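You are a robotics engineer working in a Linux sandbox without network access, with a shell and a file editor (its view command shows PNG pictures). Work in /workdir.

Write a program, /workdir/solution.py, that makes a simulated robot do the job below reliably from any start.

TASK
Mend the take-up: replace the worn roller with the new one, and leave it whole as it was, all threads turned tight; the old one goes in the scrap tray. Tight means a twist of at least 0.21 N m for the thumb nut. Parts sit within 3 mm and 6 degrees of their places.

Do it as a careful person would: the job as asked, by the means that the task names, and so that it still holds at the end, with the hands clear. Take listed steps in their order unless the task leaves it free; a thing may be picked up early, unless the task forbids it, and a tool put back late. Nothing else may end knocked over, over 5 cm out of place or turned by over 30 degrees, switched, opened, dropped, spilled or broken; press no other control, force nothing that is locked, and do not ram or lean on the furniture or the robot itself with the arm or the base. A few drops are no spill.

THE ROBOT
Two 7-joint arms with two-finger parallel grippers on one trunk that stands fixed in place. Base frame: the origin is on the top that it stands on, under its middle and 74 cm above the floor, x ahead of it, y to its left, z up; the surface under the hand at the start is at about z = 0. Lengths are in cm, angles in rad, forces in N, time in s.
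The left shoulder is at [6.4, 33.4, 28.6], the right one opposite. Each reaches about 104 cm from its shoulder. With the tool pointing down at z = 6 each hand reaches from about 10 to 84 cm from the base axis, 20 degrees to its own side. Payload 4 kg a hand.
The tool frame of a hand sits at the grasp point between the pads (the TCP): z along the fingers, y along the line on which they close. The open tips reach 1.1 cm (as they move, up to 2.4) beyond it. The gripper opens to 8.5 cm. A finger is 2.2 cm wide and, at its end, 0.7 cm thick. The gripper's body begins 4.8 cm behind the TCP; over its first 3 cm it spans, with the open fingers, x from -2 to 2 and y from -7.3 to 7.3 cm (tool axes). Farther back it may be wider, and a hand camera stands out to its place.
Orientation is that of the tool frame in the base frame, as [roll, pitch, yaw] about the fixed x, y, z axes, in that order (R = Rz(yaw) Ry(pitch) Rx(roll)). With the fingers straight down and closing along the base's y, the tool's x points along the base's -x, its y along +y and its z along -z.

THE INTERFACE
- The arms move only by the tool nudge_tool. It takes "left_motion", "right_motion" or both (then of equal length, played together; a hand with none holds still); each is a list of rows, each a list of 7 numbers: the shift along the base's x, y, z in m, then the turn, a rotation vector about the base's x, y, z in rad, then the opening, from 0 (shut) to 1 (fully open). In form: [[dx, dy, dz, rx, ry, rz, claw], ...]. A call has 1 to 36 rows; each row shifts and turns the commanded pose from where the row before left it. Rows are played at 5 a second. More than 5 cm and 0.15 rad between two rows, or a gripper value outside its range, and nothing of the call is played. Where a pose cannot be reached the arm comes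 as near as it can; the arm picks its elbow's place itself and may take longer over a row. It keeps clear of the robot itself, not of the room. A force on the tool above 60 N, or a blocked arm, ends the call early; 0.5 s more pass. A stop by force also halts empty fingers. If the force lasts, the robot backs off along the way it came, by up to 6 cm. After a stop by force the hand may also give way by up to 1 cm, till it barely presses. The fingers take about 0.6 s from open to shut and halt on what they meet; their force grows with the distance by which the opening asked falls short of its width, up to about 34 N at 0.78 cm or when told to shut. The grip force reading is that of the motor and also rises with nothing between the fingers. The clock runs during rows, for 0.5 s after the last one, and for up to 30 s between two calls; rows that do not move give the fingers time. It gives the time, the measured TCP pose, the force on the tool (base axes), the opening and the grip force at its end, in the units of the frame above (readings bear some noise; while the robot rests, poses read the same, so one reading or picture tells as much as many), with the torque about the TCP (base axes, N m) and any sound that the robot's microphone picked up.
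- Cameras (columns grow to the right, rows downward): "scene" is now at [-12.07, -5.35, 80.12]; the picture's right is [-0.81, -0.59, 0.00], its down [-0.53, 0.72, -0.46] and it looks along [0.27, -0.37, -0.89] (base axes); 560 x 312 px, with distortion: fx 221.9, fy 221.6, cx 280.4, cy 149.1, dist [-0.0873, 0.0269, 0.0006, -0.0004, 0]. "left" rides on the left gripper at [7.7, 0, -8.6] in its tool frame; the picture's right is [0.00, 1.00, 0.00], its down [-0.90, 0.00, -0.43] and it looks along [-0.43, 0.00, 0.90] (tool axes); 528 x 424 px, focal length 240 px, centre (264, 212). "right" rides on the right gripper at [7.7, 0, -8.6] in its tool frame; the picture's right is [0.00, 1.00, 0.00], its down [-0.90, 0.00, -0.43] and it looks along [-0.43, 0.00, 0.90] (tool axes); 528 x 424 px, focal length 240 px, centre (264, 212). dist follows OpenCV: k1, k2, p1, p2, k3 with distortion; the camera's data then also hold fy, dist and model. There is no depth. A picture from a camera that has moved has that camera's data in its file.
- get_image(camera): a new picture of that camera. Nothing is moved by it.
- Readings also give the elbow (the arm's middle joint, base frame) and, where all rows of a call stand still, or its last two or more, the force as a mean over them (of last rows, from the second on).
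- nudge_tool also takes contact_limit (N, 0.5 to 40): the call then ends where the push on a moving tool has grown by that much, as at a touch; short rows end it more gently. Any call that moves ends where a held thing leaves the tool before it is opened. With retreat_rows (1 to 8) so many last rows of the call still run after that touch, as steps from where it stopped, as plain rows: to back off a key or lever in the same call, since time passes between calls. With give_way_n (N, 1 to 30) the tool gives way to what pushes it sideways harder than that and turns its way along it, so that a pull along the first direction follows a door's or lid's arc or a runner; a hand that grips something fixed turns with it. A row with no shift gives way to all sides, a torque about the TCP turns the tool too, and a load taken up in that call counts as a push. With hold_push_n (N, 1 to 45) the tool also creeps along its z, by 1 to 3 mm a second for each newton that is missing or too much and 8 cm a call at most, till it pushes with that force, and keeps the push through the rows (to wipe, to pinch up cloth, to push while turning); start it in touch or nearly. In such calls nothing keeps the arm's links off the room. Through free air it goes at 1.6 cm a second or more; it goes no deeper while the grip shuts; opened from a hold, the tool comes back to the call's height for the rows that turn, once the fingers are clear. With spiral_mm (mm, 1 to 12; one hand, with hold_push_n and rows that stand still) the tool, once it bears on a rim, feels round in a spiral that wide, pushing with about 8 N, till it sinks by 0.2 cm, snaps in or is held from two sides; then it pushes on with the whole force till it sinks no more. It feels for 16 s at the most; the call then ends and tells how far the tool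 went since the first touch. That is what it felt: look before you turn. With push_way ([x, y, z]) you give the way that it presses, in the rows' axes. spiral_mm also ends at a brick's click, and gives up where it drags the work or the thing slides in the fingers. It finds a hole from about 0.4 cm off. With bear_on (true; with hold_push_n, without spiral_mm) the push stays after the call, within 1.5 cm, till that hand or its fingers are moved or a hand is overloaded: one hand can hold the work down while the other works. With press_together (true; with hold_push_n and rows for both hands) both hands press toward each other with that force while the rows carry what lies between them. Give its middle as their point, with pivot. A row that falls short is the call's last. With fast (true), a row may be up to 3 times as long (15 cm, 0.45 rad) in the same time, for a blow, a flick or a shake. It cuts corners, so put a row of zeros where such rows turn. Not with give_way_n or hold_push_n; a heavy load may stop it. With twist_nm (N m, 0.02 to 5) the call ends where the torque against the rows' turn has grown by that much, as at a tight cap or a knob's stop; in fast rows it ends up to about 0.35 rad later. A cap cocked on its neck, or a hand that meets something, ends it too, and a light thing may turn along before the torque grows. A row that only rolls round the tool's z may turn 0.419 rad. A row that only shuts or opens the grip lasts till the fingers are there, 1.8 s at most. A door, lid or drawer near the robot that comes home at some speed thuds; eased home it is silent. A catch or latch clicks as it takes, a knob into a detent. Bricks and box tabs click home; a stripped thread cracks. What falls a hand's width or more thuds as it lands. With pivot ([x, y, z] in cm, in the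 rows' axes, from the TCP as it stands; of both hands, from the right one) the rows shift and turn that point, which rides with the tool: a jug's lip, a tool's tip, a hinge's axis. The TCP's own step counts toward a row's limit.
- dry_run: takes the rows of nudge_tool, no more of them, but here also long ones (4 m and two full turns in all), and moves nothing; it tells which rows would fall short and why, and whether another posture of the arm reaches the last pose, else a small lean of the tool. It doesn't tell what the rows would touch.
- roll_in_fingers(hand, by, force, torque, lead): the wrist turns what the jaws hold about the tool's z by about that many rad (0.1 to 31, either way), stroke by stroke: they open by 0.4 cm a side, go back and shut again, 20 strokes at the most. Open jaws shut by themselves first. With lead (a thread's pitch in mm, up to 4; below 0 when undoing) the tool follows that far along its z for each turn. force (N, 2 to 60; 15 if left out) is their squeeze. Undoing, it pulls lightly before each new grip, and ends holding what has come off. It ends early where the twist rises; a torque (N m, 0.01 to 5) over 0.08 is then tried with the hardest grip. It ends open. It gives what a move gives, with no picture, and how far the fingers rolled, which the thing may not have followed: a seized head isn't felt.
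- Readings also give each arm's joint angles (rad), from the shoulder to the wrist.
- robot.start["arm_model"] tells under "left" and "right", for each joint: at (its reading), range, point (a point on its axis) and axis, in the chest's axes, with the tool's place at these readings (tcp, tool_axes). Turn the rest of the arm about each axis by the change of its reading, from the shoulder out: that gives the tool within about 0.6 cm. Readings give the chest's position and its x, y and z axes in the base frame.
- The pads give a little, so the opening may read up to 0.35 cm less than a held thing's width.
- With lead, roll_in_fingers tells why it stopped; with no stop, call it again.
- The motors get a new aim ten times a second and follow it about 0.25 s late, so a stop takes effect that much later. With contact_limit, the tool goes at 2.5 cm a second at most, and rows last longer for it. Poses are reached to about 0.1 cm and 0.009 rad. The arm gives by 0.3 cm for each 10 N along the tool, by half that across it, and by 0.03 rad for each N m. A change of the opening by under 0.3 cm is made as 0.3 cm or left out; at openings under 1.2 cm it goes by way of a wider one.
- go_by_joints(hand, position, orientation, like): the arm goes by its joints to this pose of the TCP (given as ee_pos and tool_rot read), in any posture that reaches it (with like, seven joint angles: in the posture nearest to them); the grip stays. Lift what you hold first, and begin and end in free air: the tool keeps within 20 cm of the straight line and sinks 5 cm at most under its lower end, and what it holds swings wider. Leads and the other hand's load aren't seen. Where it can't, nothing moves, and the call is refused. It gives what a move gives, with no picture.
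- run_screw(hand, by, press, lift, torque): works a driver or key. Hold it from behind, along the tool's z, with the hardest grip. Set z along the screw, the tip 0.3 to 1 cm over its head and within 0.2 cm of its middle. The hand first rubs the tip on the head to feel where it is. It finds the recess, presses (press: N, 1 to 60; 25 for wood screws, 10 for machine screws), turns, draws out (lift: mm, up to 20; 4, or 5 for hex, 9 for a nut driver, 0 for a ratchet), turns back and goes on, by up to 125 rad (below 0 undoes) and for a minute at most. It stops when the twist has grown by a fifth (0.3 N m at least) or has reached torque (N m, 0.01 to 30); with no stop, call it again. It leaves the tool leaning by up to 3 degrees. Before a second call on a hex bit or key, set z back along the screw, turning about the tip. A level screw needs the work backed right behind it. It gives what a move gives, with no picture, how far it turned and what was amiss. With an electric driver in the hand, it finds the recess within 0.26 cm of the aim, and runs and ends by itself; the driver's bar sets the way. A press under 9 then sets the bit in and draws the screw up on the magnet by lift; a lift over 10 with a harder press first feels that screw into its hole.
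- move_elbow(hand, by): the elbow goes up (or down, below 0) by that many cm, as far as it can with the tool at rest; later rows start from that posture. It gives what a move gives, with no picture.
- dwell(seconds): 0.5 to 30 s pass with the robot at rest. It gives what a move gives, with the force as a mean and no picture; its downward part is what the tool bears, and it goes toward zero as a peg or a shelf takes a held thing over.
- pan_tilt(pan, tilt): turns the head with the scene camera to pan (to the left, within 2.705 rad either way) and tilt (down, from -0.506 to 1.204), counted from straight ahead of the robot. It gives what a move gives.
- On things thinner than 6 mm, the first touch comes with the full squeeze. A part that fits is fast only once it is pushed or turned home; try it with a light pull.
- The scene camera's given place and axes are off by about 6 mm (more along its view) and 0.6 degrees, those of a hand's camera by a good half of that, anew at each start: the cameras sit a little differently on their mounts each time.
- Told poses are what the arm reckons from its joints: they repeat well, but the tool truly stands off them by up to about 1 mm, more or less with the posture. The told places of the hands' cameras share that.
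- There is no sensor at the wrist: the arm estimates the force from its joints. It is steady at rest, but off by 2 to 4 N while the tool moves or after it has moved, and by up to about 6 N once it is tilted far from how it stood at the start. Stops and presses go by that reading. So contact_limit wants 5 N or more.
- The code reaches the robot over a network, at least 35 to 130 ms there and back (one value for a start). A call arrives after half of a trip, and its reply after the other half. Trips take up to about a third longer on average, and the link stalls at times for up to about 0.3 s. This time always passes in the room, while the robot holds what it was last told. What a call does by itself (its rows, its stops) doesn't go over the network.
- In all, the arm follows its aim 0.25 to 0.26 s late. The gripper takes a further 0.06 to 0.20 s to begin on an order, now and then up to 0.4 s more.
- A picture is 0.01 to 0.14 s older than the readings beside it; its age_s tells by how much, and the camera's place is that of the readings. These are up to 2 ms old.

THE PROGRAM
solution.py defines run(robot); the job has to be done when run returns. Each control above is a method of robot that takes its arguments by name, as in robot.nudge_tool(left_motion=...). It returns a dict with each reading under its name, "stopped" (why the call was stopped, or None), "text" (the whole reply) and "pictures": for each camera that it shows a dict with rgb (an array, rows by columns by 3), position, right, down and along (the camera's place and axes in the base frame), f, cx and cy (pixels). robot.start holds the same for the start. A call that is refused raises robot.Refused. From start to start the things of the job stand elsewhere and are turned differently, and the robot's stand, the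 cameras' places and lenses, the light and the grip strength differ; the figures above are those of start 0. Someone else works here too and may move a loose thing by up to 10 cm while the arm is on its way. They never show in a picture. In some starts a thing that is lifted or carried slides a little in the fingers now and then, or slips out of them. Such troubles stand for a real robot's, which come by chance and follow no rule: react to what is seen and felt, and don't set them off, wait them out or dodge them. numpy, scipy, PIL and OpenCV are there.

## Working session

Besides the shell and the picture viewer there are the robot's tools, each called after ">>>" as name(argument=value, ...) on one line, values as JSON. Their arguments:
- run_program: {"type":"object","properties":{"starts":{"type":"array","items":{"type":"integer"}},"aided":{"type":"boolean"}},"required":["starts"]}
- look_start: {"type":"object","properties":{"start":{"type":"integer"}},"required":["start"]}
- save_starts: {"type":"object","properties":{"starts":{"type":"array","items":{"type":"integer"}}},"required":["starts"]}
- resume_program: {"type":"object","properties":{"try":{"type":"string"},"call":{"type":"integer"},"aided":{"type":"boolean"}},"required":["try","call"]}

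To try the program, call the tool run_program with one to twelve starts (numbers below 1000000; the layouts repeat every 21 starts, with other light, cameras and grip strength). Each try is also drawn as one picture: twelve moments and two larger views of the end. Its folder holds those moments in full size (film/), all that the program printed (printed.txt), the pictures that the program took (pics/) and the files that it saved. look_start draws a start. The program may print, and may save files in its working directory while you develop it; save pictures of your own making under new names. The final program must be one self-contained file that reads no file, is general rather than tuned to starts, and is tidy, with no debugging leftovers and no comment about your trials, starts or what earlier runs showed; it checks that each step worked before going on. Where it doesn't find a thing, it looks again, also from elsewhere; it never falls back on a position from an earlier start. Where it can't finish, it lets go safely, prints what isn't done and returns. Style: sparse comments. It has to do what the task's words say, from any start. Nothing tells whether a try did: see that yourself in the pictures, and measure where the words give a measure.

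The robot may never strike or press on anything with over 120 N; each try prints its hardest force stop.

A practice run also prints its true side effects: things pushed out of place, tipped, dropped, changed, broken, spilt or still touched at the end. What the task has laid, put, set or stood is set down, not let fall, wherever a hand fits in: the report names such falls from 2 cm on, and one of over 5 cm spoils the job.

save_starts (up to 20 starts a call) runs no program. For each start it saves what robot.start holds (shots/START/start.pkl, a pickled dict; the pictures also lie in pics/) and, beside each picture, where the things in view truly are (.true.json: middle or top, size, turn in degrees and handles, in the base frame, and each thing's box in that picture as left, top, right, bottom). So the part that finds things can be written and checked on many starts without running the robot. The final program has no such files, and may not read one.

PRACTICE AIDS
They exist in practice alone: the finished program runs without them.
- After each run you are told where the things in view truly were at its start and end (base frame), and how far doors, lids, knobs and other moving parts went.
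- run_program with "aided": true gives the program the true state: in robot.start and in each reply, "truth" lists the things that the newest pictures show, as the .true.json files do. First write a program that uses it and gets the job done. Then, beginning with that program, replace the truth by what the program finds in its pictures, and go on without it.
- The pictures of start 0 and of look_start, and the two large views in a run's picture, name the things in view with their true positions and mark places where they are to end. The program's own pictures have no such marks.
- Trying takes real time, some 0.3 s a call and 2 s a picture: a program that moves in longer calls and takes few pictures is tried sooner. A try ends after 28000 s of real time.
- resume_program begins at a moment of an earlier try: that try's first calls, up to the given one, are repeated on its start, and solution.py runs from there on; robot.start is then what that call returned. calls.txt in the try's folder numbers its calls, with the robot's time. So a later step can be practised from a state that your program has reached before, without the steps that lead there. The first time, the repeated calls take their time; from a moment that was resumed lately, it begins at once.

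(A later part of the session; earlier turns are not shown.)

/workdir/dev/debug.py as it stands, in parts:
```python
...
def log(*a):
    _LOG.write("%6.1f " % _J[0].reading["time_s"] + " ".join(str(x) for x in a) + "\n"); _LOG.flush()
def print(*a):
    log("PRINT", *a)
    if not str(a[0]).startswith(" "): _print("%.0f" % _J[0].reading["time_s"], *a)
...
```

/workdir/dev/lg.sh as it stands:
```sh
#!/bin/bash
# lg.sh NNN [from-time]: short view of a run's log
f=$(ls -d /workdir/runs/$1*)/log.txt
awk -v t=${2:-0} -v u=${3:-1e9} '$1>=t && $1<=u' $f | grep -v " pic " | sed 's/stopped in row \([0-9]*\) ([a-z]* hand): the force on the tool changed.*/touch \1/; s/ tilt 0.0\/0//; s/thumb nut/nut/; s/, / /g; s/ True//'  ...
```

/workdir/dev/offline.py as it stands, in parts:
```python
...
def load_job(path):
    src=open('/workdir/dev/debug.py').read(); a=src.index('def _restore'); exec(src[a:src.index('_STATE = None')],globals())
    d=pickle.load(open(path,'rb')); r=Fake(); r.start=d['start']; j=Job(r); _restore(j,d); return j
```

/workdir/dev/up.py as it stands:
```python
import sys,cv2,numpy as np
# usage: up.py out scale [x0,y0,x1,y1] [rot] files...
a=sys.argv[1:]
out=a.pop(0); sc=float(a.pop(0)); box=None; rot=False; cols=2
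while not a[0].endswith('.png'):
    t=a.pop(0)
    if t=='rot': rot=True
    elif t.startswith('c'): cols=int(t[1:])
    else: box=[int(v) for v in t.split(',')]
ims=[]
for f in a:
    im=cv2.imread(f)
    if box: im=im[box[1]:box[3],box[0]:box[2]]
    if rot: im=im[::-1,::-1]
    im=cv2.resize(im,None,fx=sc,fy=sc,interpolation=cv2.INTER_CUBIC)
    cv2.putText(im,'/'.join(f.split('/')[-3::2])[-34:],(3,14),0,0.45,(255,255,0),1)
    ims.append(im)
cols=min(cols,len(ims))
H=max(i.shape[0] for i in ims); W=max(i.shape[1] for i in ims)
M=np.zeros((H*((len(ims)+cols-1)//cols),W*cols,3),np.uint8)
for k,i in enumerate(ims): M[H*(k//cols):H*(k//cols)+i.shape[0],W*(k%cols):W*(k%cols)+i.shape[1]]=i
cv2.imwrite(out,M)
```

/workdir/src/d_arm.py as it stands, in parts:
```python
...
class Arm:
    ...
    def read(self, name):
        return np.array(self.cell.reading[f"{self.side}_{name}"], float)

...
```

>>> run_program(starts=[1,7,8,14], aided=true)

```text
start 1: the program ran to its end; ended at 990 s after 532 calls; force stops 0; side effects: none; picture: runs/028_start1/film.png
truly, at the start (base frame, cm): take-up frame middle [8.8, -15.3, 6.5], turned -60.0 degrees; new roller middle [32.6, -40.2, 2.1], turned -53.0 degrees; steel roller middle [8.8, -15.3, 7.9], turned -60.0 degrees; bridge bar middle [8.8, -15.3, 10.7], turned -60.0 degrees; thumb nut middle [5.1, -8.7, 12.4], turned -60.0 degrees; thumb nut middle [12.5, -21.8, 12.4], turned -60.0 degrees; worn roller middle [8.8, -15.3, 3.7], turned -60.0 degrees; scrap tray top [47.2, -39.0, 0.4], turned -45.0 degrees; take-up leaflet middle [36.6, -3.3, 13.3], turned -47.0 degrees; scrap tray middle [47.2, -39.0, 1.4], turned -45.0 degrees
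truly, at the end (base frame, cm): take-up frame middle [8.8, -15.4, 6.5], turned -61.0 degrees; new roller middle [8.7, -15.4, 3.7], turned -61.0 degrees; steel roller middle [8.8, -15.4, 7.9], turned -61.0 degrees; bridge bar middle [8.8, -15.4, 10.7], turned -61.0 degrees; thumb nut middle [5.2, -8.8, 12.4], turned 11.0 degrees; thumb nut middle [12.4, -21.9, 12.4], turned 176.0 degrees; worn roller middle [47.4, -39.2, 2.5], turned -45.0 degrees; scrap tray top [47.2, -39.0, 0.4], turned -45.0 degrees; take-up leaflet middle [36.6, -3.3, 13.3], turned -47.0 degrees; scrap tray middle [47.2, -39.0, 1.4], turned -45.0 degrees
370 Trying again: the bridge bar slipped out of the fingers.
607 Trying again: the bridge bar slipped out of the fingers.
982 The take-up is mended.

start 7: the program ran to its end; ended at 756 s after 396 calls; force stops 0; side effects: none; picture: runs/028_start7/film.png
truly, at the start (base frame, cm): take-up frame middle [10.0, -15.5, 6.5], turned -65.0 degrees; new roller middle [18.3, -47.8, 2.1], turned -27.0 degrees; steel roller middle [10.0, -15.5, 7.9], turned -65.0 degrees; bridge bar middle [10.0, -15.5, 10.7], turned -65.0 degrees; thumb nut middle [6.8, -8.7, 12.4], turned -65.0 degrees; thumb nut middle [13.2, -22.3, 12.4], turned -65.0 degrees; worn roller middle [10.0, -15.5, 3.7], turned -65.0 degrees; scrap tray top [47.2, -39.0, 0.4], turned -45.0 degrees; take-up leaflet middle [44.4, -4.1, 13.3], turned -38.0 degrees; scrap tray middle [47.2, -39.0, 1.4], turned -45.0 degrees
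truly, at the end (base frame, cm): take-up frame middle [10.0, -15.4, 6.5], turned -65.0 degrees; new roller middle [10.0, -15.5, 3.7], turned -65.0 degrees; steel roller middle [10.0, -15.4, 7.9], turned -65.0 degrees; bridge bar middle [17.0, -12.1, 1.5], turned -63.0 degrees; thumb nut middle [31.7, -15.9, 1.1], turned -73.0 degrees; thumb nut middle [25.7, -21.9, 1.1], turned -173.0 degrees; worn roller middle [47.3, -39.5, 2.5], turned -45.0 degrees; scrap tray top [47.2, -39.0, 0.4], turned -45.0 degrees; take-up leaflet middle [44.4, -4.1, 13.3], turned -38.0 degrees; scrap tray middle [47.2, -39.0, 1.4], turned -45.0 degrees
467 Trying again: the bridge bar slipped out of the fingers.
589 Trying again: the worn roller did not go down into its place.
627 Trying again: the worn roller slipped out of the fingers.
752 Stopped: no arm can take the bridge bar where it has to go. Not done: put in the bridge bar; screw the second thumb nut on tight; screw the first thumb nut on tight.

start 8: the program ran to its end; ended at 921 s after 455 calls; force stops 0; side effects: none; picture: runs/028_start8/film.png
truly, at the start (base frame, cm): take-up frame middle [14.5, 6.1, 6.5], turned -72.0 degrees; new roller middle [4.9, -13.9, 2.1], turned -109.0 degrees; steel roller middle [14.5, 6.1, 7.9], turned -72.0 degrees; bridge bar middle [14.5, 6.1, 10.7], turned -72.0 degrees; thumb nut middle [12.2, 13.3, 12.4], turned -72.0 degrees; thumb nut middle [16.8, -1.0, 12.4], turned -72.0 degrees; worn roller middle [14.5, 6.1, 3.7], turned -72.0 degrees; scrap tray top [25.8, -31.0, 0.4], turned -90.0 degrees; take-up leaflet middle [52.1, -0.7, 13.3], turned -89.0 degrees; scrap tray middle [25.8, -31.0, 1.4], turned -90.0 degrees
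truly, at the end (base frame, cm): take-up frame middle [14.5, 6.1, 6.5], turned -72.0 degrees; new roller middle [14.5, 6.1, 3.7], turned -72.0 degrees; steel roller middle [14.5, 6.2, 7.9], turned -72.0 degrees; bridge bar middle [14.5, 6.1, 10.7], turned -72.0 degrees; thumb nut middle [12.2, 13.3, 12.4], turned 0.0 degrees; thumb nut middle [16.8, -1.0, 12.4], turned -60.0 degrees; worn roller middle [25.7, -30.6, 2.5], turned -90.0 degrees; scrap tray top [25.8, -31.0, 0.4], turned -90.0 degrees; scrap tray middle [25.8, -31.0, 1.4], turned -90.0 degrees
914 The take-up is mended.

start 14: the program ran to its end; ended at 443 s after 190 calls; force stops 0; side effects: none; picture: runs/028_start14/film.png
truly, at the start (base frame, cm): take-up frame middle [11.6, -16.1, 6.5], turned -13.0 degrees; new roller middle [35.3, -47.3, 2.1], turned -24.0 degrees; steel roller middle [11.6, -16.1, 7.9], turned -13.0 degrees; bridge bar middle [11.6, -16.1, 10.7], turned -13.0 degrees; thumb nut middle [4.3, -14.4, 12.4], turned -13.0 degrees; thumb nut middle [18.9, -17.9, 12.4], turned -13.0 degrees; worn roller middle [11.6, -16.1, 3.7], turned -13.0 degrees; scrap tray top [47.2, -39.0, 0.4], turned -45.0 degrees; take-up leaflet middle [31.9, -6.3, 13.3], turned -45.0 degrees; scrap tray middle [47.2, -39.0, 1.4], turned -45.0 degrees
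truly, at the end (base frame, cm): take-up frame middle [11.6, -16.1, 6.5], turned -13.0 degrees; new roller middle [35.3, -47.3, 2.1], turned -24.0 degrees; steel roller middle [-11.2, -25.0, 2.1], turned -60.0 degrees; bridge bar middle [24.0, -34.0, 0.6], turned 150.0 degrees; thumb nut middle [-4.2, -12.2, 1.1], turned 161.0 degrees; thumb nut middle [26.3, -26.0, 1.1], turned 145.0 degrees; worn roller middle [11.6, -16.1, 3.7], turned -13.0 degrees; scrap tray top [47.2, -39.0, 0.4], turned -45.0 degrees; take-up leaflet middle [31.9, -6.3, 13.3], turned -45.0 degrees
414 Trying again: the steel roller slipped out of the fingers.
434 Stopped: no arm can take the worn roller where it has to go. Not done: put the worn roller in the scrap tray; put in the new roller; put in the steel roller; put in the bridge bar; screw the second thumb nut on tight; screw the first thumb nut on tight.
```

```bash
cd /workdir && dev/lg.sh 028_start1 | head -120
```

```text
   0.0 STEP 0 find the things call 0
   0.0  spot leaflet L0.97 at [31.8 -6.6 0.0] err [-0.06 -0.27 0.0] yaw 0.1
   0.0  spot take-up L0.52 at [10.9 -14.9 0.0] err [-0.68 1.17 0.0] yaw -1.0
   0.0  spot scrap tray L0.00 at [46.1 -37.7 0.0] err [-1.14 1.33 0.0] yaw -0.0
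   0.0  spot new roller L0.89 at [35.0 -47.6 2.1] err [-0.3 -0.29 0.01] yaw -0.1
  37.3  spot take-up L0.89 at [11.7 -16.0 0.0] err [0.06 0.12 0.0] yaw -0.7
  42.2  spot take-up L0.83 at [11.4 -16.0 0.0] err [-0.16 0.09 0.0] yaw -0.7
  47.1  spot take-up L0.88 at [11.4 -16.2 0.0] err [-0.2 -0.13 0.0] yaw -0.7
  52.0  spot take-up L0.85 at [11.6 -16.4 0.0] err [-0.02 -0.25 0.0] yaw -0.7
  52.0  track leaflet L0.89 at [32.0 -6.1 0.0] err [0.11 0.19 0.0] yaw 0.2 
  52.0  track scrap tray L0.63 at [45.27 -36.96 0.0] 
  52.0  track new roller L0.88 at [35.4 -47.2 2.1] err [0.14 0.07 0.01] yaw 2.3 
  52.0 calibrated [-0.25 -0.29 0.41] [-0.01 0.17 -0.16] at [11.6 -16.2 0.0] err [-0.02 -0.05 0.0] yaw -0.5
  52.0 STEP 1 take off the first nut call 18
  67.8  track take-up L0.86 at [11.6 -16.2 0.0] err [-0.03 -0.06 0.0] yaw -0.6 
  67.8  track first nut L0.88 at [18.9 -17.9 12.4] err [-0.04 -0.02 0.0] yaw -0.6 rel [-7.5 0.0 12.4 0.0 0.0 0.0]
  72.1  track take-up L0.80 at [11.6 -16.1 0.0] err [-0.02 -0.05 0.0] yaw -0.4 
  72.1  track first nut L0.91 at [18.9 -17.9 12.4] err [-0.03 0.01 -0.0] yaw -0.4 rel [-7.5 0.0 12.4 0.0 0.0 0.0]
  74.7 NUT call 27 stroke 158.0
 167.6  lift 3.13 35.5
 178.7  track first nut L0.76 at [25.7 -26.0 3.7] err [-0.27 0.01 0.19] yaw -5.9 tilt 1.9/0 rel [0.2 0.04 1.65 0.0 -0.0 -0.0]
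 180.4 call 63 touch 9
 182.9  lower [0.04 -0.04 0.21] [1.0 0.9 0.9]
 186.6  track first nut L0.86 at [26.2 -26.1 1.1] err [-0.1 -0.05 0.0] yaw -2.0 
 186.6 STEP 2 take off the second nut call 67
 194.1  track take-up L0.81 at [11.6 -16.1 0.0] err [-0.04 -0.05 0.0] yaw -0.5 
 194.1  track second nut L0.89 at [4.3 -14.4 12.4] err [-0.03 0.01 -0.0] yaw -0.5 rel [7.5 0.0 12.4 0.0 0.0 0.0]
 198.1  track take-up L0.80 at [11.6 -16.2 0.0] err [0.01 -0.08 0.0] yaw -0.4 
 198.1  track second nut L0.86 at [4.3 -14.4 12.4] err [0.02 -0.03 0.0] yaw -0.4 rel [7.5 0.0 12.4 0.0 0.0 0.0]
 200.9 NUT call 76 stroke 158.0
 294.1  lift 3.2 35.8
 300.9  track second nut L0.72 at [-4.5 -13.8 4.0] err [-0.49 0.08 0.47] yaw 5.5 tilt 2.9/1 rel [0.63 -0.02 1.43 -0.0 -0.0 0.0]
 303.0 call 111 touch 6
 304.8 call 112 touch 6
 306.5  lower False [-0.0 -0.08 0.5] [0.4 -0.5 1.8]
 307.9 TROUBLE call 113 the second nut did not go down into its place
 314.5  track second nut L0.75 at [-4.0 -11.9 3.5] err [0.26 -0.39 0.38] yaw 5.0 tilt 1.7/4 rel [0.57 -0.04 1.55 -0.0 -0.0 0.0]
 316.5 call 119 touch 6
 318.3 call 120 touch 6
 319.9  lower False [-0.04 -0.08 0.39] [1.6 -0.8 2.2]
 321.3 TROUBLE call 121 the second nut did not go down into its place
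 326.8  track second nut L0.73 at [-4.0 -12.1 3.4] err [0.26 0.15 0.25] yaw 4.4 tilt 0.6/3 rel [0.49 0.01 1.64 -0.0 -0.0 0.0]
 328.4 call 127 touch 6
 330.2 call 128 touch 5
 331.9  lower False [0.02 0.01 0.31] [0.5 -1.1 0.8]
 333.2 TROUBLE call 129 the second nut did not go down into its place
 335.8  track second nut L0.76 at [-4.1 -12.0 3.5] err [0.24 0.17 0.2] yaw 3.7 tilt 0.9/2 rel [0.43 0.02 1.73 -0.0 -0.0 0.0]
 337.6 call 135 touch 8
 339.8  lower [0.01 -0.06 0.19] [0.8 0.3 3.0]
 343.6  track second nut L0.79 at [-4.2 -12.2 1.1] err [-0.03 0.01 0.0] yaw 0.7 
 343.6 STEP 3 take out the bridge bar call 139
 343.6 PLAN call 139 bridge bar left tilt 0.0 to [24.0 -34.0 0.6] None
 354.3  track take-up L0.90 at [11.6 -16.2 0.0] err [-0.03 -0.05 0.0] yaw -0.4 
 354.3  track bridge bar L0.96 at [11.6 -16.2 10.7] err [-0.03 -0.05 -0.0] yaw -0.4 rel [0.0 0.0 10.7 0.0 0.0 0.0]
 358.5  track take-up L0.86 at [11.6 -16.2 0.0] err [-0.03 -0.05 0.0] yaw -0.5 
 358.5  track bridge bar L0.96 at [11.6 -16.2 10.7] err [-0.03 -0.05 0.0] yaw -0.5 rel [0.0 0.0 10.7 0.0 0.0 0.0]
 365.8  lift 2.99 36.0
 376.1  track bridge bar L0.97 at [24.1 -34.0 3.1] err [0.01 -0.03 -0.01] yaw -0.2 tilt 0.1/0 rel [0.08 -0.01 1.93 -0.0 -0.0 -0.0]
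 377.5 call 158 touch 10
 380.0  lower [-0.0 -0.01 0.14] [-0.7 0.6 0.4]
 384.0  track bridge bar L0.97 at [24.0 -34.0 0.6] err [-0.04 0.0 -0.0] yaw 0.3 
 384.0 STEP 4 take out the steel roller call 162
 384.0 PLAN call 162 steel roller left tilt 0.0 to [-6.0 -22.0 2.1] None
 393.1  track take-up L0.88 at [11.6 -16.1 0.0] err [-0.04 -0.03 0.0] yaw -0.4 
 393.1  track steel roller L0.92 at [11.6 -16.1 7.9] err [-0.04 -0.03 0.0] yaw -0.4 rel [0.0 0.0 7.9 0.0 0.0 0.0]
 397.4  track take-up L0.82 at [11.6 -16.1 0.0] err [-0.01 -0.04 0.0] yaw -0.4 
 397.4  track steel roller L0.92 at [11.6 -16.1 7.9] err [-0.01 -0.04 0.0] yaw -0.4 rel [0.0 0.0 7.9 0.0 0.0 0.0]
 407.3  lift 3.75 36.2
 407.3 call 176 stopped in row 28 (left hand): the held thing left the tool; the commanded pose is now the meas ['heard: thud']
 413.6 TROUBLE call 176 the steel roller slipped out of the fingers
 413.6 PRINT Trying again: the steel roller slipped out of the fingers.
 417.8  track steel roller False L0.06 at [-6.0 -22.1 13.9] err [5.16 2.94 11.75] yaw 0.3 tilt 0.1/0 
 417.8  spot steel roller False L0.14 
 433.7  spot steel roller L0.18 at [11.9 -19.3 2.1] err [23.05 5.73 0.01] yaw 46.7
 433.7 STEP 5 put the worn roller in the scrap tray call 186
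 433.7 TROUBLE call 186 no arm can take the worn roller where it has to go
 433.7 PRINT Stopped: no arm can take the worn roller where it has to go. Not done: put the worn roller in the scrap tray; put in the new roller; put in the steel roller; put in the bridge bawk: warning: command line argument `/workdir/runs/028_start1' is a directory: skipped
```

View /workdir/runs/028_start1/film.png

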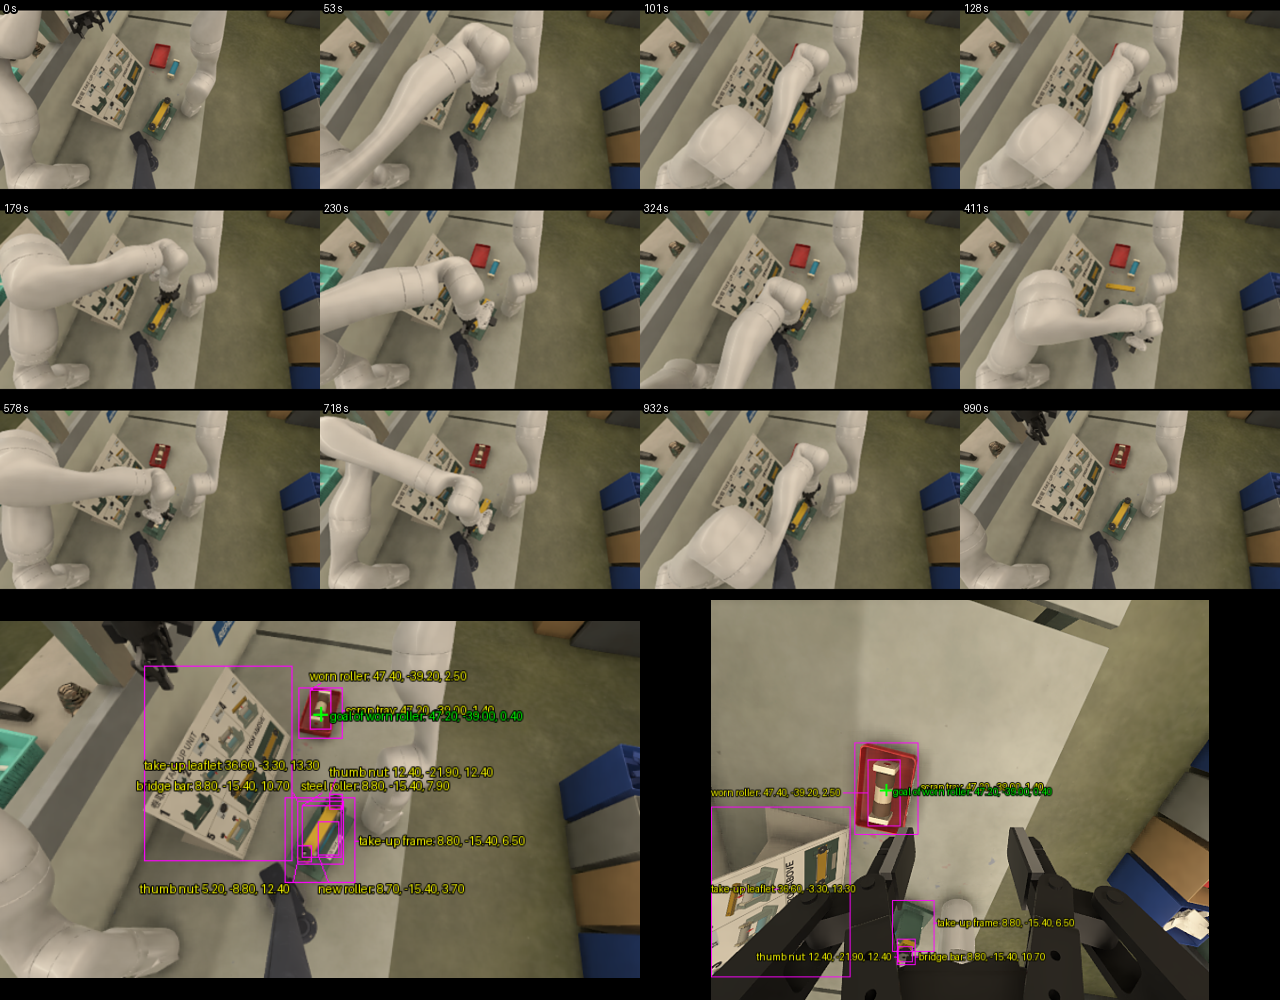

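```bash
cd /workdir && cat > dev/lg.sh <<'EOF'
#!/bin/bash
# lg.sh NNN START [t0 t1]: short view of a run's log
f=/workdir/runs/$1_start$2/log.txt
awk -v t=${3:-0} -v u=${4:-1e9} '$1>=t && $1<=u' $f | grep -v " pic " | sed 's/stopped in row \([0-9]*\) ([a-z]* hand): the force on the tool changed.*/touch \1/; s/ tilt 0.0\/0//; s/thumb nut/nut/; s/, / /g; s/ True//; s/; the commanded pose is now[a-z ]*//; s/ -\?0.0 -\?0.0 -\?0.0\]$/]/' | uniq -f 1 | cut -c1-190
EOF
dev/lg.sh 028 1 355 400; echo; dev/lg.sh 028 1 590 640; echo; dev/lg.sh 028 7 450 760 | grep -v "track take-up L"
```

```text
 359.6  lift 3.01 43.6
 368.0 call 166 stopped in row 9 (left hand): the held thing left the tool['heard: thud']
 370.2 TROUBLE call 166 the bridge bar slipped out of the fingers
 370.2 PRINT Trying again: the bridge bar slipped out of the fingers.
 374.1  track bridge bar L0.77 at [25.6 -26.9 0.6] err [-0.57 -0.55 0.0] yaw 0.3 
 374.1 STEP 4 take out the steel roller call 170
 374.1 PLAN call 170 steel roller left tilt 0.0 to [-4.0 -18.0 2.1] None
 388.3  track take-up L0.87 at [8.9 -15.1 0.0] err [-0.03 0.16 0.0] yaw -0.5 
 388.3  track steel roller L0.88 at [8.9 -15.1 7.9] err [-0.03 0.16 0.0] yaw -0.5 rel [0.0 0.0 7.9]
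 392.5  track take-up L0.82 at [8.9 -15.1 0.0] err [-0.03 0.15 0.0] yaw -0.5 
 392.5  track steel roller L0.88 at [8.9 -15.1 7.9] err [-0.03 0.15 0.0] yaw -0.5 rel [0.0 0.0 7.9]

 592.6  track bridge bar L0.94 at [26.2 -26.2 0.6] err [0.04 0.13 0.0] yaw 0.2 
 597.6  track bridge bar L0.94 at [26.3 -26.2 0.6] err [0.05 0.15 0.0] yaw 0.2 
 604.9  lift 3.01 44.2
 604.9 call 310 stopped in row 8 (left hand): the held thing left the tool[]
 607.2 TROUBLE call 310 the bridge bar slipped out of the fingers
 607.2 PRINT Trying again: the bridge bar slipped out of the fingers.
 611.2  track bridge bar L0.94 at [27.0 -25.2 0.6] err [-0.08 0.17 0.0] yaw -0.4 
 611.2 PLAN call 314 bridge bar left tilt 0.0 to [8.9 -15.1 10.7] take-up
 615.2  track bridge bar L0.94 at [27.1 -25.2 0.6] err [-0.04 0.15 0.0] yaw -0.4 
 619.1  track bridge bar L0.94 at [27.1 -25.2 0.6] err [-0.03 0.17 0.0] yaw -0.4 
 626.2  lift 3.01 43.7
 636.7  track bridge bar L0.93 at [9.0 -15.1 15.0] err [-0.01 0.17 0.1] yaw 0.5 tilt 0.3/1 rel [-0.07 0.04 2.04]
 636.7  track take-up L0.88 at [8.9 -15.2 0.0] err [-0.03 0.14 0.0] yaw -0.6 
 638.9  track bridge bar L0.94 at [8.9 -15.2 14.0] err [-0.02 0.13 0.12] yaw 0.5 tilt 0.3/0 rel [-0.08 0.06 1.98]
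 638.9  track take-up L0.83 at [8.9 -15.2 0.0] err [-0.03 0.14 0.0] yaw -0.5 
 638.9 call 335 touch 19

 453.5  track bridge bar L0.92 at [10.1 -15.5 10.7] err [0.05 -0.06 0.0] yaw -0.2 rel [0.0 0.0 10.7]
 457.4  track bridge bar L0.94 at [10.0 -15.5 10.7] err [0.05 -0.06 -0.0] yaw -0.2 rel [0.0 0.0 10.7]
 465.0  lift 3.0 44.0
 465.0 call 208 stopped in row 8 (left hand): the held thing left the tool[]
 467.2 TROUBLE call 208 the bridge bar slipped out of the fingers
 467.2 PRINT Trying again: the bridge bar slipped out of the fingers.
 471.2  track bridge bar False L0.00 at [16.8 -19.3 16.5] err [-0.23 -7.2 14.97] yaw 12.3 tilt 6.9/90 
 471.2  track bridge bar False L0.00 at [10.0 -15.5 10.7] err [-6.95 -3.36 9.2] yaw -2.2 tilt 0.0/90 rel [0.0 0.0 10.7]
 471.2  spot bridge bar False L0.00 
 480.8  spot bridge bar L0.00 at [16.5 -12.5 0.6] err [-0.48 -0.36 -0.9] yaw -0.4 tilt 0.0/90
 480.8 STEP 4 take out the steel roller call 222
 480.8 PLAN call 222 steel roller left tilt 0.0 to [-4.0 -20.0 2.1] None
 486.9  track steel roller L0.90 at [10.0 -15.5 7.9] err [0.04 -0.09 0.0] yaw -0.2 rel [0.0 0.0 7.9]
 491.1  track steel roller L0.91 at [10.0 -15.5 7.9] err [0.03 -0.06 0.0] yaw -0.2 rel [0.0 0.0 7.9]
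 500.9  lift 3.8 43.6
 507.6  track steel roller L0.83 at [-3.9 -20.0 4.6] err [0.08 0.04 0.02] yaw -0.2 tilt 0.2/0 rel [-0.05 -0.07 1.27]
 509.0 call 240 touch 10
 511.6  lower [-0.02 0.04 -0.0] [-1.6 -0.7 -1.0]
 515.4  track steel roller L0.70 at [-4.0 -20.0 2.1] err [0.07 -0.03 0.01] yaw -0.2 
 515.4 STEP 5 put the worn roller in the scrap tray call 244
 515.4 PLAN call 244 worn roller left tilt 0.0 to [38.0 -24.0 2.1] None
 524.9  track worn roller L0.87 at [10.0 -15.4 3.7] err [0.04 -0.03 0.0] yaw -0.2 rel [0.0 0.0 3.7]
 530.9  track worn roller L0.81 at [10.0 -15.4 3.7] err [0.04 -0.04 0.0] yaw -0.3 rel [0.0 0.0 3.7]
 542.5  lift 3.8 43.6
 548.2  track worn roller L0.78 at [38.1 -24.0 4.4] err [0.13 -0.04 -0.08] yaw 0.0 tilt 3.4/4 rel [-0.0 -0.09 1.79]
 549.7 call 262 touch 10
 552.6  lower [-0.02 -0.05 -0.04] [-0.8 -0.2 -0.6]
 556.4  track worn roller L0.86 at [38.0 -24.1 2.1] err [0.08 0.04 0.01] yaw -0.1 
 556.4 PLAN call 266 worn roller right tilt 0.0 to [47.1 -39.5 2.5] scrap tray
 565.2  track worn roller L0.84 at [38.1 -23.9 2.1] err [0.19 0.23 0.01] yaw 0.3 
 570.0  track worn roller L0.85 at [38.1 -23.8 2.1] err [0.21 0.28 0.01] yaw 0.3 
 576.8  lift 3.76 43.8
 581.4  track worn roller False L0.43 at [47.1 -39.5 7.1] err [-0.24 0.29 0.21] yaw -0.1 tilt 0.1/5 rel [-0.02 0.0 1.31]
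 581.4  track scrap tray L0.59 at [47.0 -39.0 0.0] err [-0.2 0.01 0.0] yaw 0.2 
 584.8 call 287 touch 7
 586.7 call 288 touch 5
 588.2  lower False [0.08 -0.0 0.42] [0.3 -2.0 1.2]
 589.3 TROUBLE call 289 the worn roller did not go down into its place
 589.3 PRINT Trying again: the worn roller did not go down into its place.
 597.4  track worn roller L0.76 at [36.0 -47.9 4.0] err [0.15 -0.18 -0.31] yaw 0.2 tilt 4.3/5 rel [0.12 -0.0 1.89]
 598.8 call 295 touch 10
 601.3  lower [0.0 -0.04 -0.33] [0.4 -1.4 1.5]
 605.1  track worn roller L0.84 at [36.0 -48.1 2.1] err [0.14 -0.25 0.01] yaw -0.4 
 605.1 PLAN call 299 worn roller right tilt 0.0 to [47.0 -39.0 2.5] scrap tray
 613.4  track worn roller L0.82 at [35.9 -47.6 2.1] err [0.05 0.25 0.01] yaw -0.3 
 618.3  track worn roller L0.83 at [35.9 -47.6 2.1] err [0.03 0.24 0.01] yaw -0.3 
 625.7  lift 3.8 43.7
 625.7 call 314 stopped in row 5 (right hand): the held thing left the tool[]
 627.0 TROUBLE call 314 the worn roller slipped out of the fingers
 627.0 PRINT Trying again: the worn roller slipped out of the fingers.
 631.0  track worn roller False L0.34 at [36.4 -47.2 7.1] err [0.78 1.01 5.03] yaw 10.7 tilt 0.1/0 
 631.0  spot worn roller L0.83 at [35.5 -48.0 2.1] err [-0.06 0.22 0.01] yaw 0.3
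 631.0 PLAN call 318 worn roller right tilt 0.0 to [47.0 -39.0 2.5] scrap tray
 637.1  track worn roller L0.83 at [35.6 -48.0 2.1] err [0.02 0.24 0.01] yaw 0.2 
 641.1  track worn roller L0.82 at [35.6 -48.0 2.1] err [0.01 0.23 0.01] yaw 0.2 
 648.2  lift 3.76 44.0
 655.8  track worn roller L0.67 at [47.0 -38.9 6.7] err [0.2 -0.22 -0.41] yaw 0.2 tilt 0.2/0 rel [0.05 0.0 1.68]
 655.8  track scrap tray L0.59 at [47.4 -39.6 0.0] err [0.21 -0.58 0.0] yaw 0.1 
 658.3 call 336 touch 10
 661.0  lower [0.01 -0.05 -0.33] [-1.6 -1.5 0.0]
 664.9  track scrap tray L0.70 at [47.6 -39.4 0.0] err [0.39 -0.39 0.0] yaw 0.1 
 664.9  track worn roller L0.82 at [47.5 -39.7 2.1] err [0.16 -0.16 -0.38] yaw 0.4 tilt 0.1/0 rel [-0.1 0.28 2.12]
 664.9 STEP 6 put in the new roller call 340
 664.9 PLAN call 340 new roller left tilt 24.0 to [10.0 -15.4 3.7] take-up
 678.8  track new roller L0.88 at [18.4 -47.8 2.1] err [0.11 -0.04 0.01] yaw -0.3 
 683.5  track new roller L0.89 at [18.4 -47.8 2.1] err [0.1 -0.03 0.01] yaw -0.3 
 690.7  lift 3.8 43.4
 697.4  track new roller L0.87 at [10.1 -15.4 16.5] err [0.08 0.0 0.01] yaw -0.7 tilt 0.1/0 rel [0.01 -0.02 1.73]
 700.7  track new roller L0.87 at [10.0 -15.5 12.8] err [0.11 0.02 0.05] yaw -0.8 tilt 0.7/0 rel [-0.03 -0.05 1.69]
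 700.7 call 363 touch 33
 708.2  lower [0.02 -0.0 0.02] [-1.2 0.8 0.3]
 713.2  track new roller L0.86 at [10.0 -15.5 3.7] err [0.01 0.04 0.0] yaw -0.2 rel [-0.0 0.0 3.7]
 713.2 STEP 7 put in the steel roller call 367
 713.2 PLAN call 367 steel roller left tilt 0.0 to [10.0 -15.5 7.9] take-up
 720.8  track steel roller L0.59 at [-4.0 -20.0 2.1] err [0.09 -0.04 0.01] yaw -0.1 
 725.9  track steel roller L0.81 at [-4.0 -20.0 2.1] err [0.07 -0.01 0.01] yaw -0.2 
 733.0  lift 3.8 43.2
 739.7  track steel roller L0.84 at [10.1 -15.5 16.4] err [0.1 0.03 -0.01] yaw -0.5 tilt 3.9/4 rel [0.05 -0.06 1.44]
 743.0  track steel roller L0.86 at [10.0 -15.4 12.7] err [0.04 -0.05 0.01] yaw -0.4 tilt 0.8/0 rel [0.06 -0.07 1.43]
 743.0 call 388 touch 21
 748.1  lower [0.03 0.03 0.06] [0.7 0.2 -0.4]
 751.8  track steel roller L0.88 at [10.0 -15.5 7.9] err [0.03 -0.07 0.0] yaw -0.2 rel [0.0 0.0 7.9]
 751.8 STEP 8 put in the bridge bar call 392
 751.8 TROUBLE call 392 no arm can take the bridge bar where it has to go
 751.8 PRINT Stopped: no arm can take the bridge bar where it has to go. Not done: put in the bridge bar; screw the second nut on tight; screw the first thumb nut on tight.
```

```bash
cd /workdir && grep " pic " runs/028_start14/log.txt | awk '{printf "%s:%s:%s ", $1,$3,$4}'; echo; ls runs/028_start14/pics | grep png | tr '\n' ' '; echo; grep " pic " runs/028_start7/log.txt | awk '$1>460 && $1<670 {printf "%s:%s:%s ", $1,$3,$4}'; ls runs/028_start7/pics | grep -c png; for s in 1 7 8 14; do grep "track .* nut" runs/028_start$s/log.txt | grep -v "rel \[-\?7.5" | grep rel | cut -c1-160; done
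```

```text
37.3:6:left 42.2:10:left 47.1:14:left 52.0:18:left 67.8:23:left 72.1:26:left 178.7:61:left 186.6:67:left 194.1:72:left 198.1:75:left 300.9:109:left 314.5:117:left 326.8:125:left 335.8:133:left 343.6:139:left 354.3:144:left 358.5:147:left 376.1:156:left 384.0:162:left 393.1:167:left 397.4:170:left 417.8:180:left 433.7:186:left 
000_left.png 000_right.png 000_scene.png 008_left.png 013_left.png 018_left.png 023_left.png 029_left.png 033_left.png 081_left.png 088_left.png 093_left.png 097_left.png 138_left.png 147_left.png 155_left.png 164_left.png 170_left.png 176_left.png 179_left.png 189_left.png 195_left.png 200_left.png 204_left.png 215_left.png 221_left.png 
471.2:212:left 476.4:217:left 480.8:222:left 486.9:227:left 491.1:230:left 507.6:238:left 515.4:244:left 524.9:249:left 530.9:252:left 548.2:260:left 556.4:266:left 565.2:273:right 570.0:277:right 581.4:285:right 597.4:293:right 605.1:299:right 613.4:304:right 618.3:308:right 631.0:318:right 637.1:323:right 641.1:326:right 655.8:334:right 664.9:340:right 56
 216.8  track first thumb nut True L0.77 at [22.1, -14.0, 3.5] err [0.1, 0.13, 0.06] yaw -4.2 tilt 1.1/1 rel [0.14, -0.06, 1.85, -0.0, 0.0, -0.0]
 329.7  track second thumb nut True L0.76 at [18.1, -6.0, 3.4] err [0.09, 0.14, 0.1] yaw 0.7 tilt 0.6/0 rel [0.25, -0.02, 1.94, 0.0, -0.0, 0.0]
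 670.1  track second thumb nut True L0.68 at [5.2, -8.6, 15.5] err [0.01, 0.08, -0.03] yaw -0.5 tilt 1.5/1 rel [0.02, -0.04, 1.73, -0.0, -0.0, 0.0]
 672.5  track second thumb nut True L0.74 at [5.3, -8.6, 14.6] err [0.07, 0.09, 0.05] yaw -0.5 tilt 0.8/2 rel [0.04, -0.08, 1.68, -0.0, -0.0, 0.0]
 820.6  track first thumb nut True L0.82 at [12.6, -21.5, 15.4] err [0.1, 0.2, -0.02] yaw 0.0 tilt 1.4/0 rel [-0.04, -0.03, 1.71, -0.0, 0.0, -0.0]
 823.1  track first thumb nut True L0.82 at [12.5, -21.6, 14.6] err [0.07, 0.18, -0.04] yaw 0.1 tilt 0.3/1 rel [-0.02, -0.04, 1.72, -0.0, 0.0, -0.0]
 313.9  track first thumb nut True L0.81 at [26.1, -22.1, 3.7] err [0.24, -0.16, 0.19] yaw -5.0 tilt 2.2/1 rel [0.22, -0.04, 1.83, 0.0, -0.0, -0.0]
 432.7  track second thumb nut True L0.82 at [32.2, -16.1, 3.4] err [0.29, -0.21, 0.36] yaw -2.2 tilt 0.7/1 rel [0.39, -0.01, 2.02, 0.0, -0.0, -0.0]
 441.3  track second thumb nut True L0.82 at [32.0, -16.0, 3.5] err [0.26, -0.18, 0.16] yaw -2.2 tilt 0.7/1 rel [0.31, -0.04, 2.1, -0.0, 0.0, 0.0]
 174.9  track first thumb nut True L0.78 at [28.1, -5.8, 3.6] err [-0.01, 0.29, 0.14] yaw -3.7 tilt 1.2/0 rel [0.23, 0.08, 1.79, -0.0, -0.0, -0.0]
 290.1  track second thumb nut True L0.77 at [0.0, 16.1, 3.5] err [-0.08, -0.02, 0.02] yaw -4.8 tilt 1.2/1 rel [0.08, 0.06, 1.92, -0.0, -0.0, 0.0]
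 602.6  track second thumb nut True L0.86 at [12.4, 13.0, 15.7] err [0.06, -0.16, 0.17] yaw -0.0 tilt 0.9/0 rel [0.24, -0.07, 1.58, 0.0, 0.0, -0.0]
 605.0  track second thumb nut True L0.85 at [12.3, 13.4, 14.5] err [0.05, -0.13, 0.12] yaw 0.1 tilt 0.4/1 rel [0.22, -0.07, 1.57, 0.0, 0.0, -0.0]
 777.3  track first thumb nut True L0.82 at [17.0, -1.1, 15.5] err [0.1, -0.02, 0.1] yaw 1.1 tilt 1.7/1 rel [0.14, -0.08, 1.73, 0.0, 0.0, -0.0]
 779.7  track first thumb nut True L0.82 at [16.8, -0.8, 14.6] err [0.02, -0.02, -0.03] yaw 1.2 tilt 1.0/1 rel [0.15, -0.1, 1.74, 0.0, 0.0, -0.0]
 178.7  track first thumb nut True L0.76 at [25.7, -26.0, 3.7] err [-0.27, 0.01, 0.19] yaw -5.9 tilt 1.9/0 rel [0.2, 0.04, 1.65, 0.0, -0.0, -0.0]
 300.9  track second thumb nut True L0.72 at [-4.5, -13.8, 4.0] err [-0.49, 0.08, 0.47] yaw 5.5 tilt 2.9/1 rel [0.63, -0.02, 1.43, -0.0, -0.0, 0.0]
 314.5  track second thumb nut True L0.75 at [-4.0, -11.9, 3.5] err [0.26, -0.39, 0.38] yaw 5.0 tilt 1.7/4 rel [0.57, -0.04, 1.55, -0.0, -0.0, 0.0]
 326.8  track second thumb nut True L0.73 at [-4.0, -12.1, 3.4] err [0.26, 0.15, 0.25] yaw 4.4 tilt 0.6/3 rel [0.49, 0.01, 1.64, -0.0, -0.0, 0.0]
 335.8  track second thumb nut True L0.76 at [-4.1, -12.0, 3.5] err [0.24, 0.17, 0.2] yaw 3.7 tilt 0.9/2 rel [0.43, 0.02, 1.73, -0.0, -0.0, 0.0]
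```

```bash
cd /workdir && cat dev/debug.py | grep -n '"pic"' ; python3 dev/up.py /tmp/m.png 1 c3 runs/028_start14/pics/{215,221,138}_left.png $(python3 - <<'EOF'
import glob
f=sorted(glob.glob('/workdir/runs/028_start7/pics/*.png'))[3:]
import re
L=[l.split() for l in open('/workdir/runs/028_start7/log.txt') if ' pic ' in l]
print(*[p for p,l in zip(f,L) if l[0] in('471.2','480.8','581.4')])
EOF
)
```

```text
39:            if k == "get_image": _TRUTH[0] = r.get("truth", []); log("pic", s.n, a["camera"])
```

View /tmp/m.png

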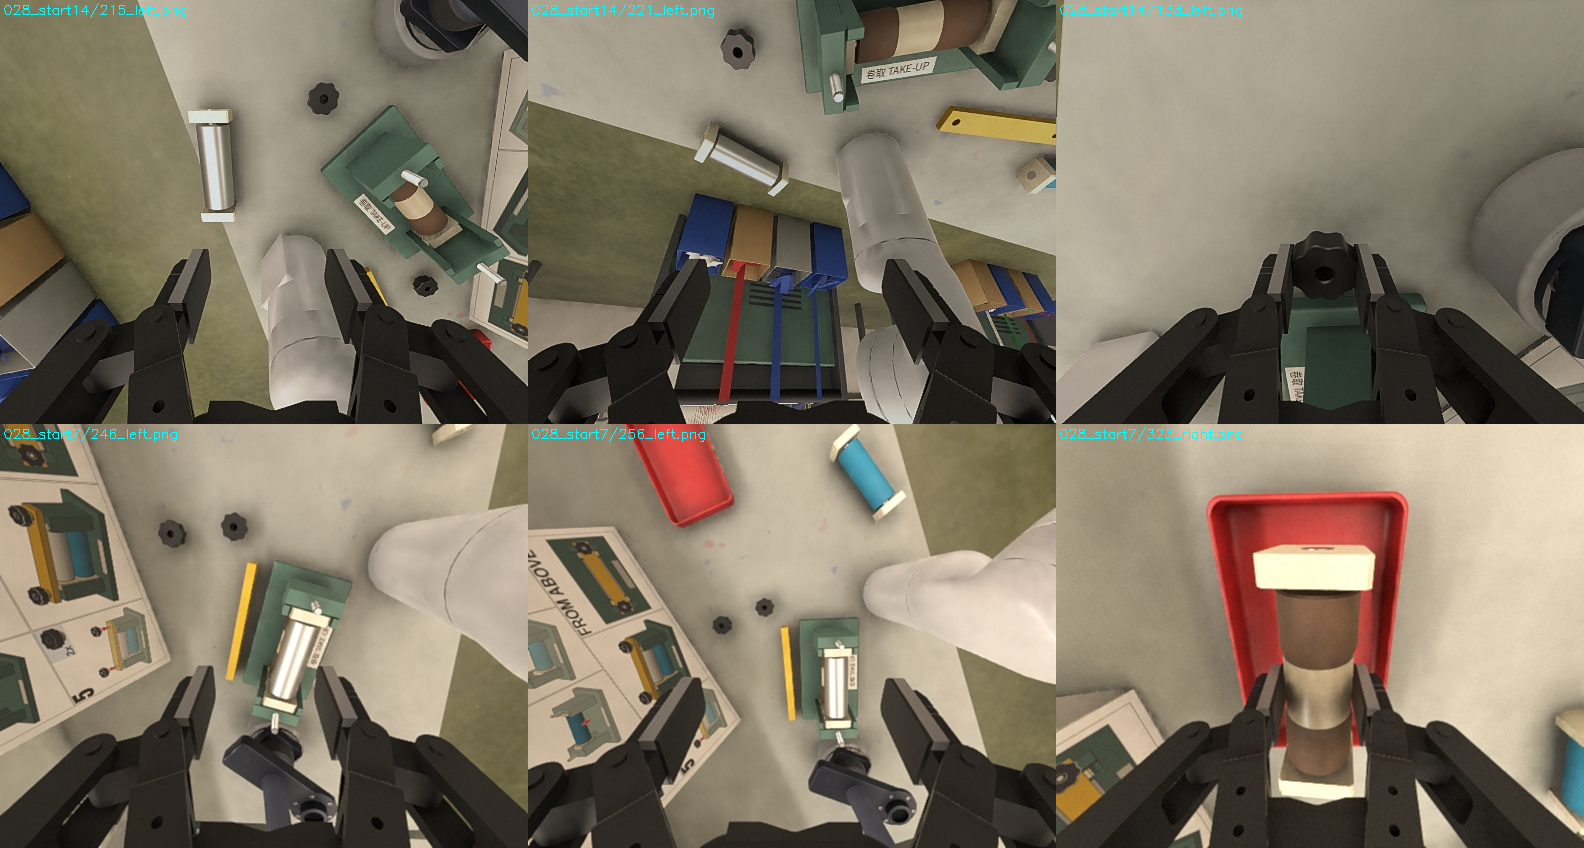

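```bash
cd /workdir && ls runs/028_start14/pics | head -12; cat runs/028_start14/pics/138_left.json | head -c 600; echo; cat dev/shapes_par.py; cat > dev/x7.py <<'EOF'
exec(open('/workdir/dev/offline.py').read())
def pics(run):
    f=sorted(glob.glob(f'/workdir/runs/{run}/pics/*.png'),key=lambda p:int(os.path.basename(p).split('_')[0]))[3:]
    L=[l.split() for l in open(f'/workdir/runs/{run}/log.txt') if ' pic ' in l]
    return {l[0]:p for p,l in zip(f,L)}
if __name__=='__main__':
    ims=[]
    for run,t,rel in[('028_start14','300.9',(0.14,-0.02,1.9)),('028_start7','432.7',(0.1,0,2.35)),('028_start8','602.6',(0.08,-0.07,1.75)),('028_start1','670.1',(0,-0.04,1.72))]:
        j=load_job(f'/workdir/runs/{run}/state3.pkl'); p=pics(run)[t]
        im=cv2.imread(p)[200:330,200:335]; im=np.uint8(255*(im/255.)**0.5); ims.append(cv2.resize(im,None,fx=3,fy=3,interpolation=cv2.INTER_CUBIC))
    cv2.imwrite('/tmp/m.png',np.hstack(ims))
EOF
python3 dev/x7.py
```

```text
000_left.json
000_left.png
000_right.json
000_right.png
000_scene.json
000_scene.png
008_left.json
008_left.png
013_left.json
013_left.png
018_left.json
018_left.png
{"position": [-11.33, -11.81, 13.97], "right": [0.2827, 0.9593, 0.0008], "down": [0.8609, -0.254, 0.4408], "along": [0.423, -0.1239, -0.8976], "f": 239.6, "cx": 264.0, "cy": 212.0, "age_s": 0.037}
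PAR=dict(bx=10,by=5.5,bz=1.2,pi=6.7,po=8.7,py=3.0,pz=10.0,ch=0.3,li=5.4,lo=6.65,ly=2.2,lyt=2.4,lz=9.6,sr=0.4,su=7.5,
         ki=5.35,ko=6.55,kh=2.1,kc=0.15,rr=1.9,ru=5.0,wu=1.6,wr=1.8,hr=0.55,nz=-0.4,nr=1.5,na=0.1,nb=0.42,cr=0.8,barx=9,bary=1.5,barz=0.6,ntop=1.1)
def shapes(p):
    g=type('g',(),p)
    S=[box((-g.bx,g.bx),(-g.by,g.by),(0,g.bz),'green')]
    for s in (-1,1):
        S.append(Solid(np.vstack([corners((s*g.pi,s*g.po),(-g.py,g.py),(g.bz,g.pz-1)),corners((s*(g.pi+g.ch),s*g.po),(-g.py,g.py),(g.pz,))]),'green'))
        S.append(rod(2,(g.pz,12.85),g.sr,'steel',(s*g.su,0,0)))
        for t in (-1,1):
            S.append(Solid(np.vstack([corners((s*g.li,s*g.lo),(t*g.ly,t*g.py),(g.bz,g.lz-1)),corners((s*g.li,s*g.lo),(t*g.lyt,t*g.py),(g.lz,))]),'green'))
    def roller(col,worn=False):
        h,c=g.kh,g.kh-g.kc
        R=[Solid(np.vstack([corners((s*g.ki,s*g.ko),(-h,h),(-c,c)),corners((s*g.ki,s*g.ko),(-c,c),(-h,h))]),'cream') for s in(-1,1)]
        if worn: R+=[rod(0,(s*g.wu,s*g.ru),g.rr,'brown') for s in(-1,1)]+[rod(0,(-g.wu,g.wu),g.wr,'cream')]
        else: R+=[rod(0,(-g.ru,g.ru),g.rr,col)]
        return Shape(R)
    bar=Shape([box((-g.barx,g.barx),(-g.bary,g.bary),(-g.barz,g.barz),'yellow')],[e for s in(-1,1) for t in(-1,1) for e in circle(s*7.5,0,t*g.barz,g.hr,t)])
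    a=np.arange(48)*2*np.pi/48
    lob=np.insert(ring(g.nr+g.na*np.cos(8*a),48),2,g.ntop,axis=1)
    nut=Shape([rod(2,(g.nz,g.ntop),1.4,'dark',drawn=False),rod(2,(-1.1,g.nz),g.cr,'yellow')],loop(lob,UP)+circle(0,0,g.ntop,g.nb))
    return dict(frame=Shape(S),steel=roller('steel'),worn=roller('brown',True),new=roller('blue'),bar=bar,nut=nut)
```

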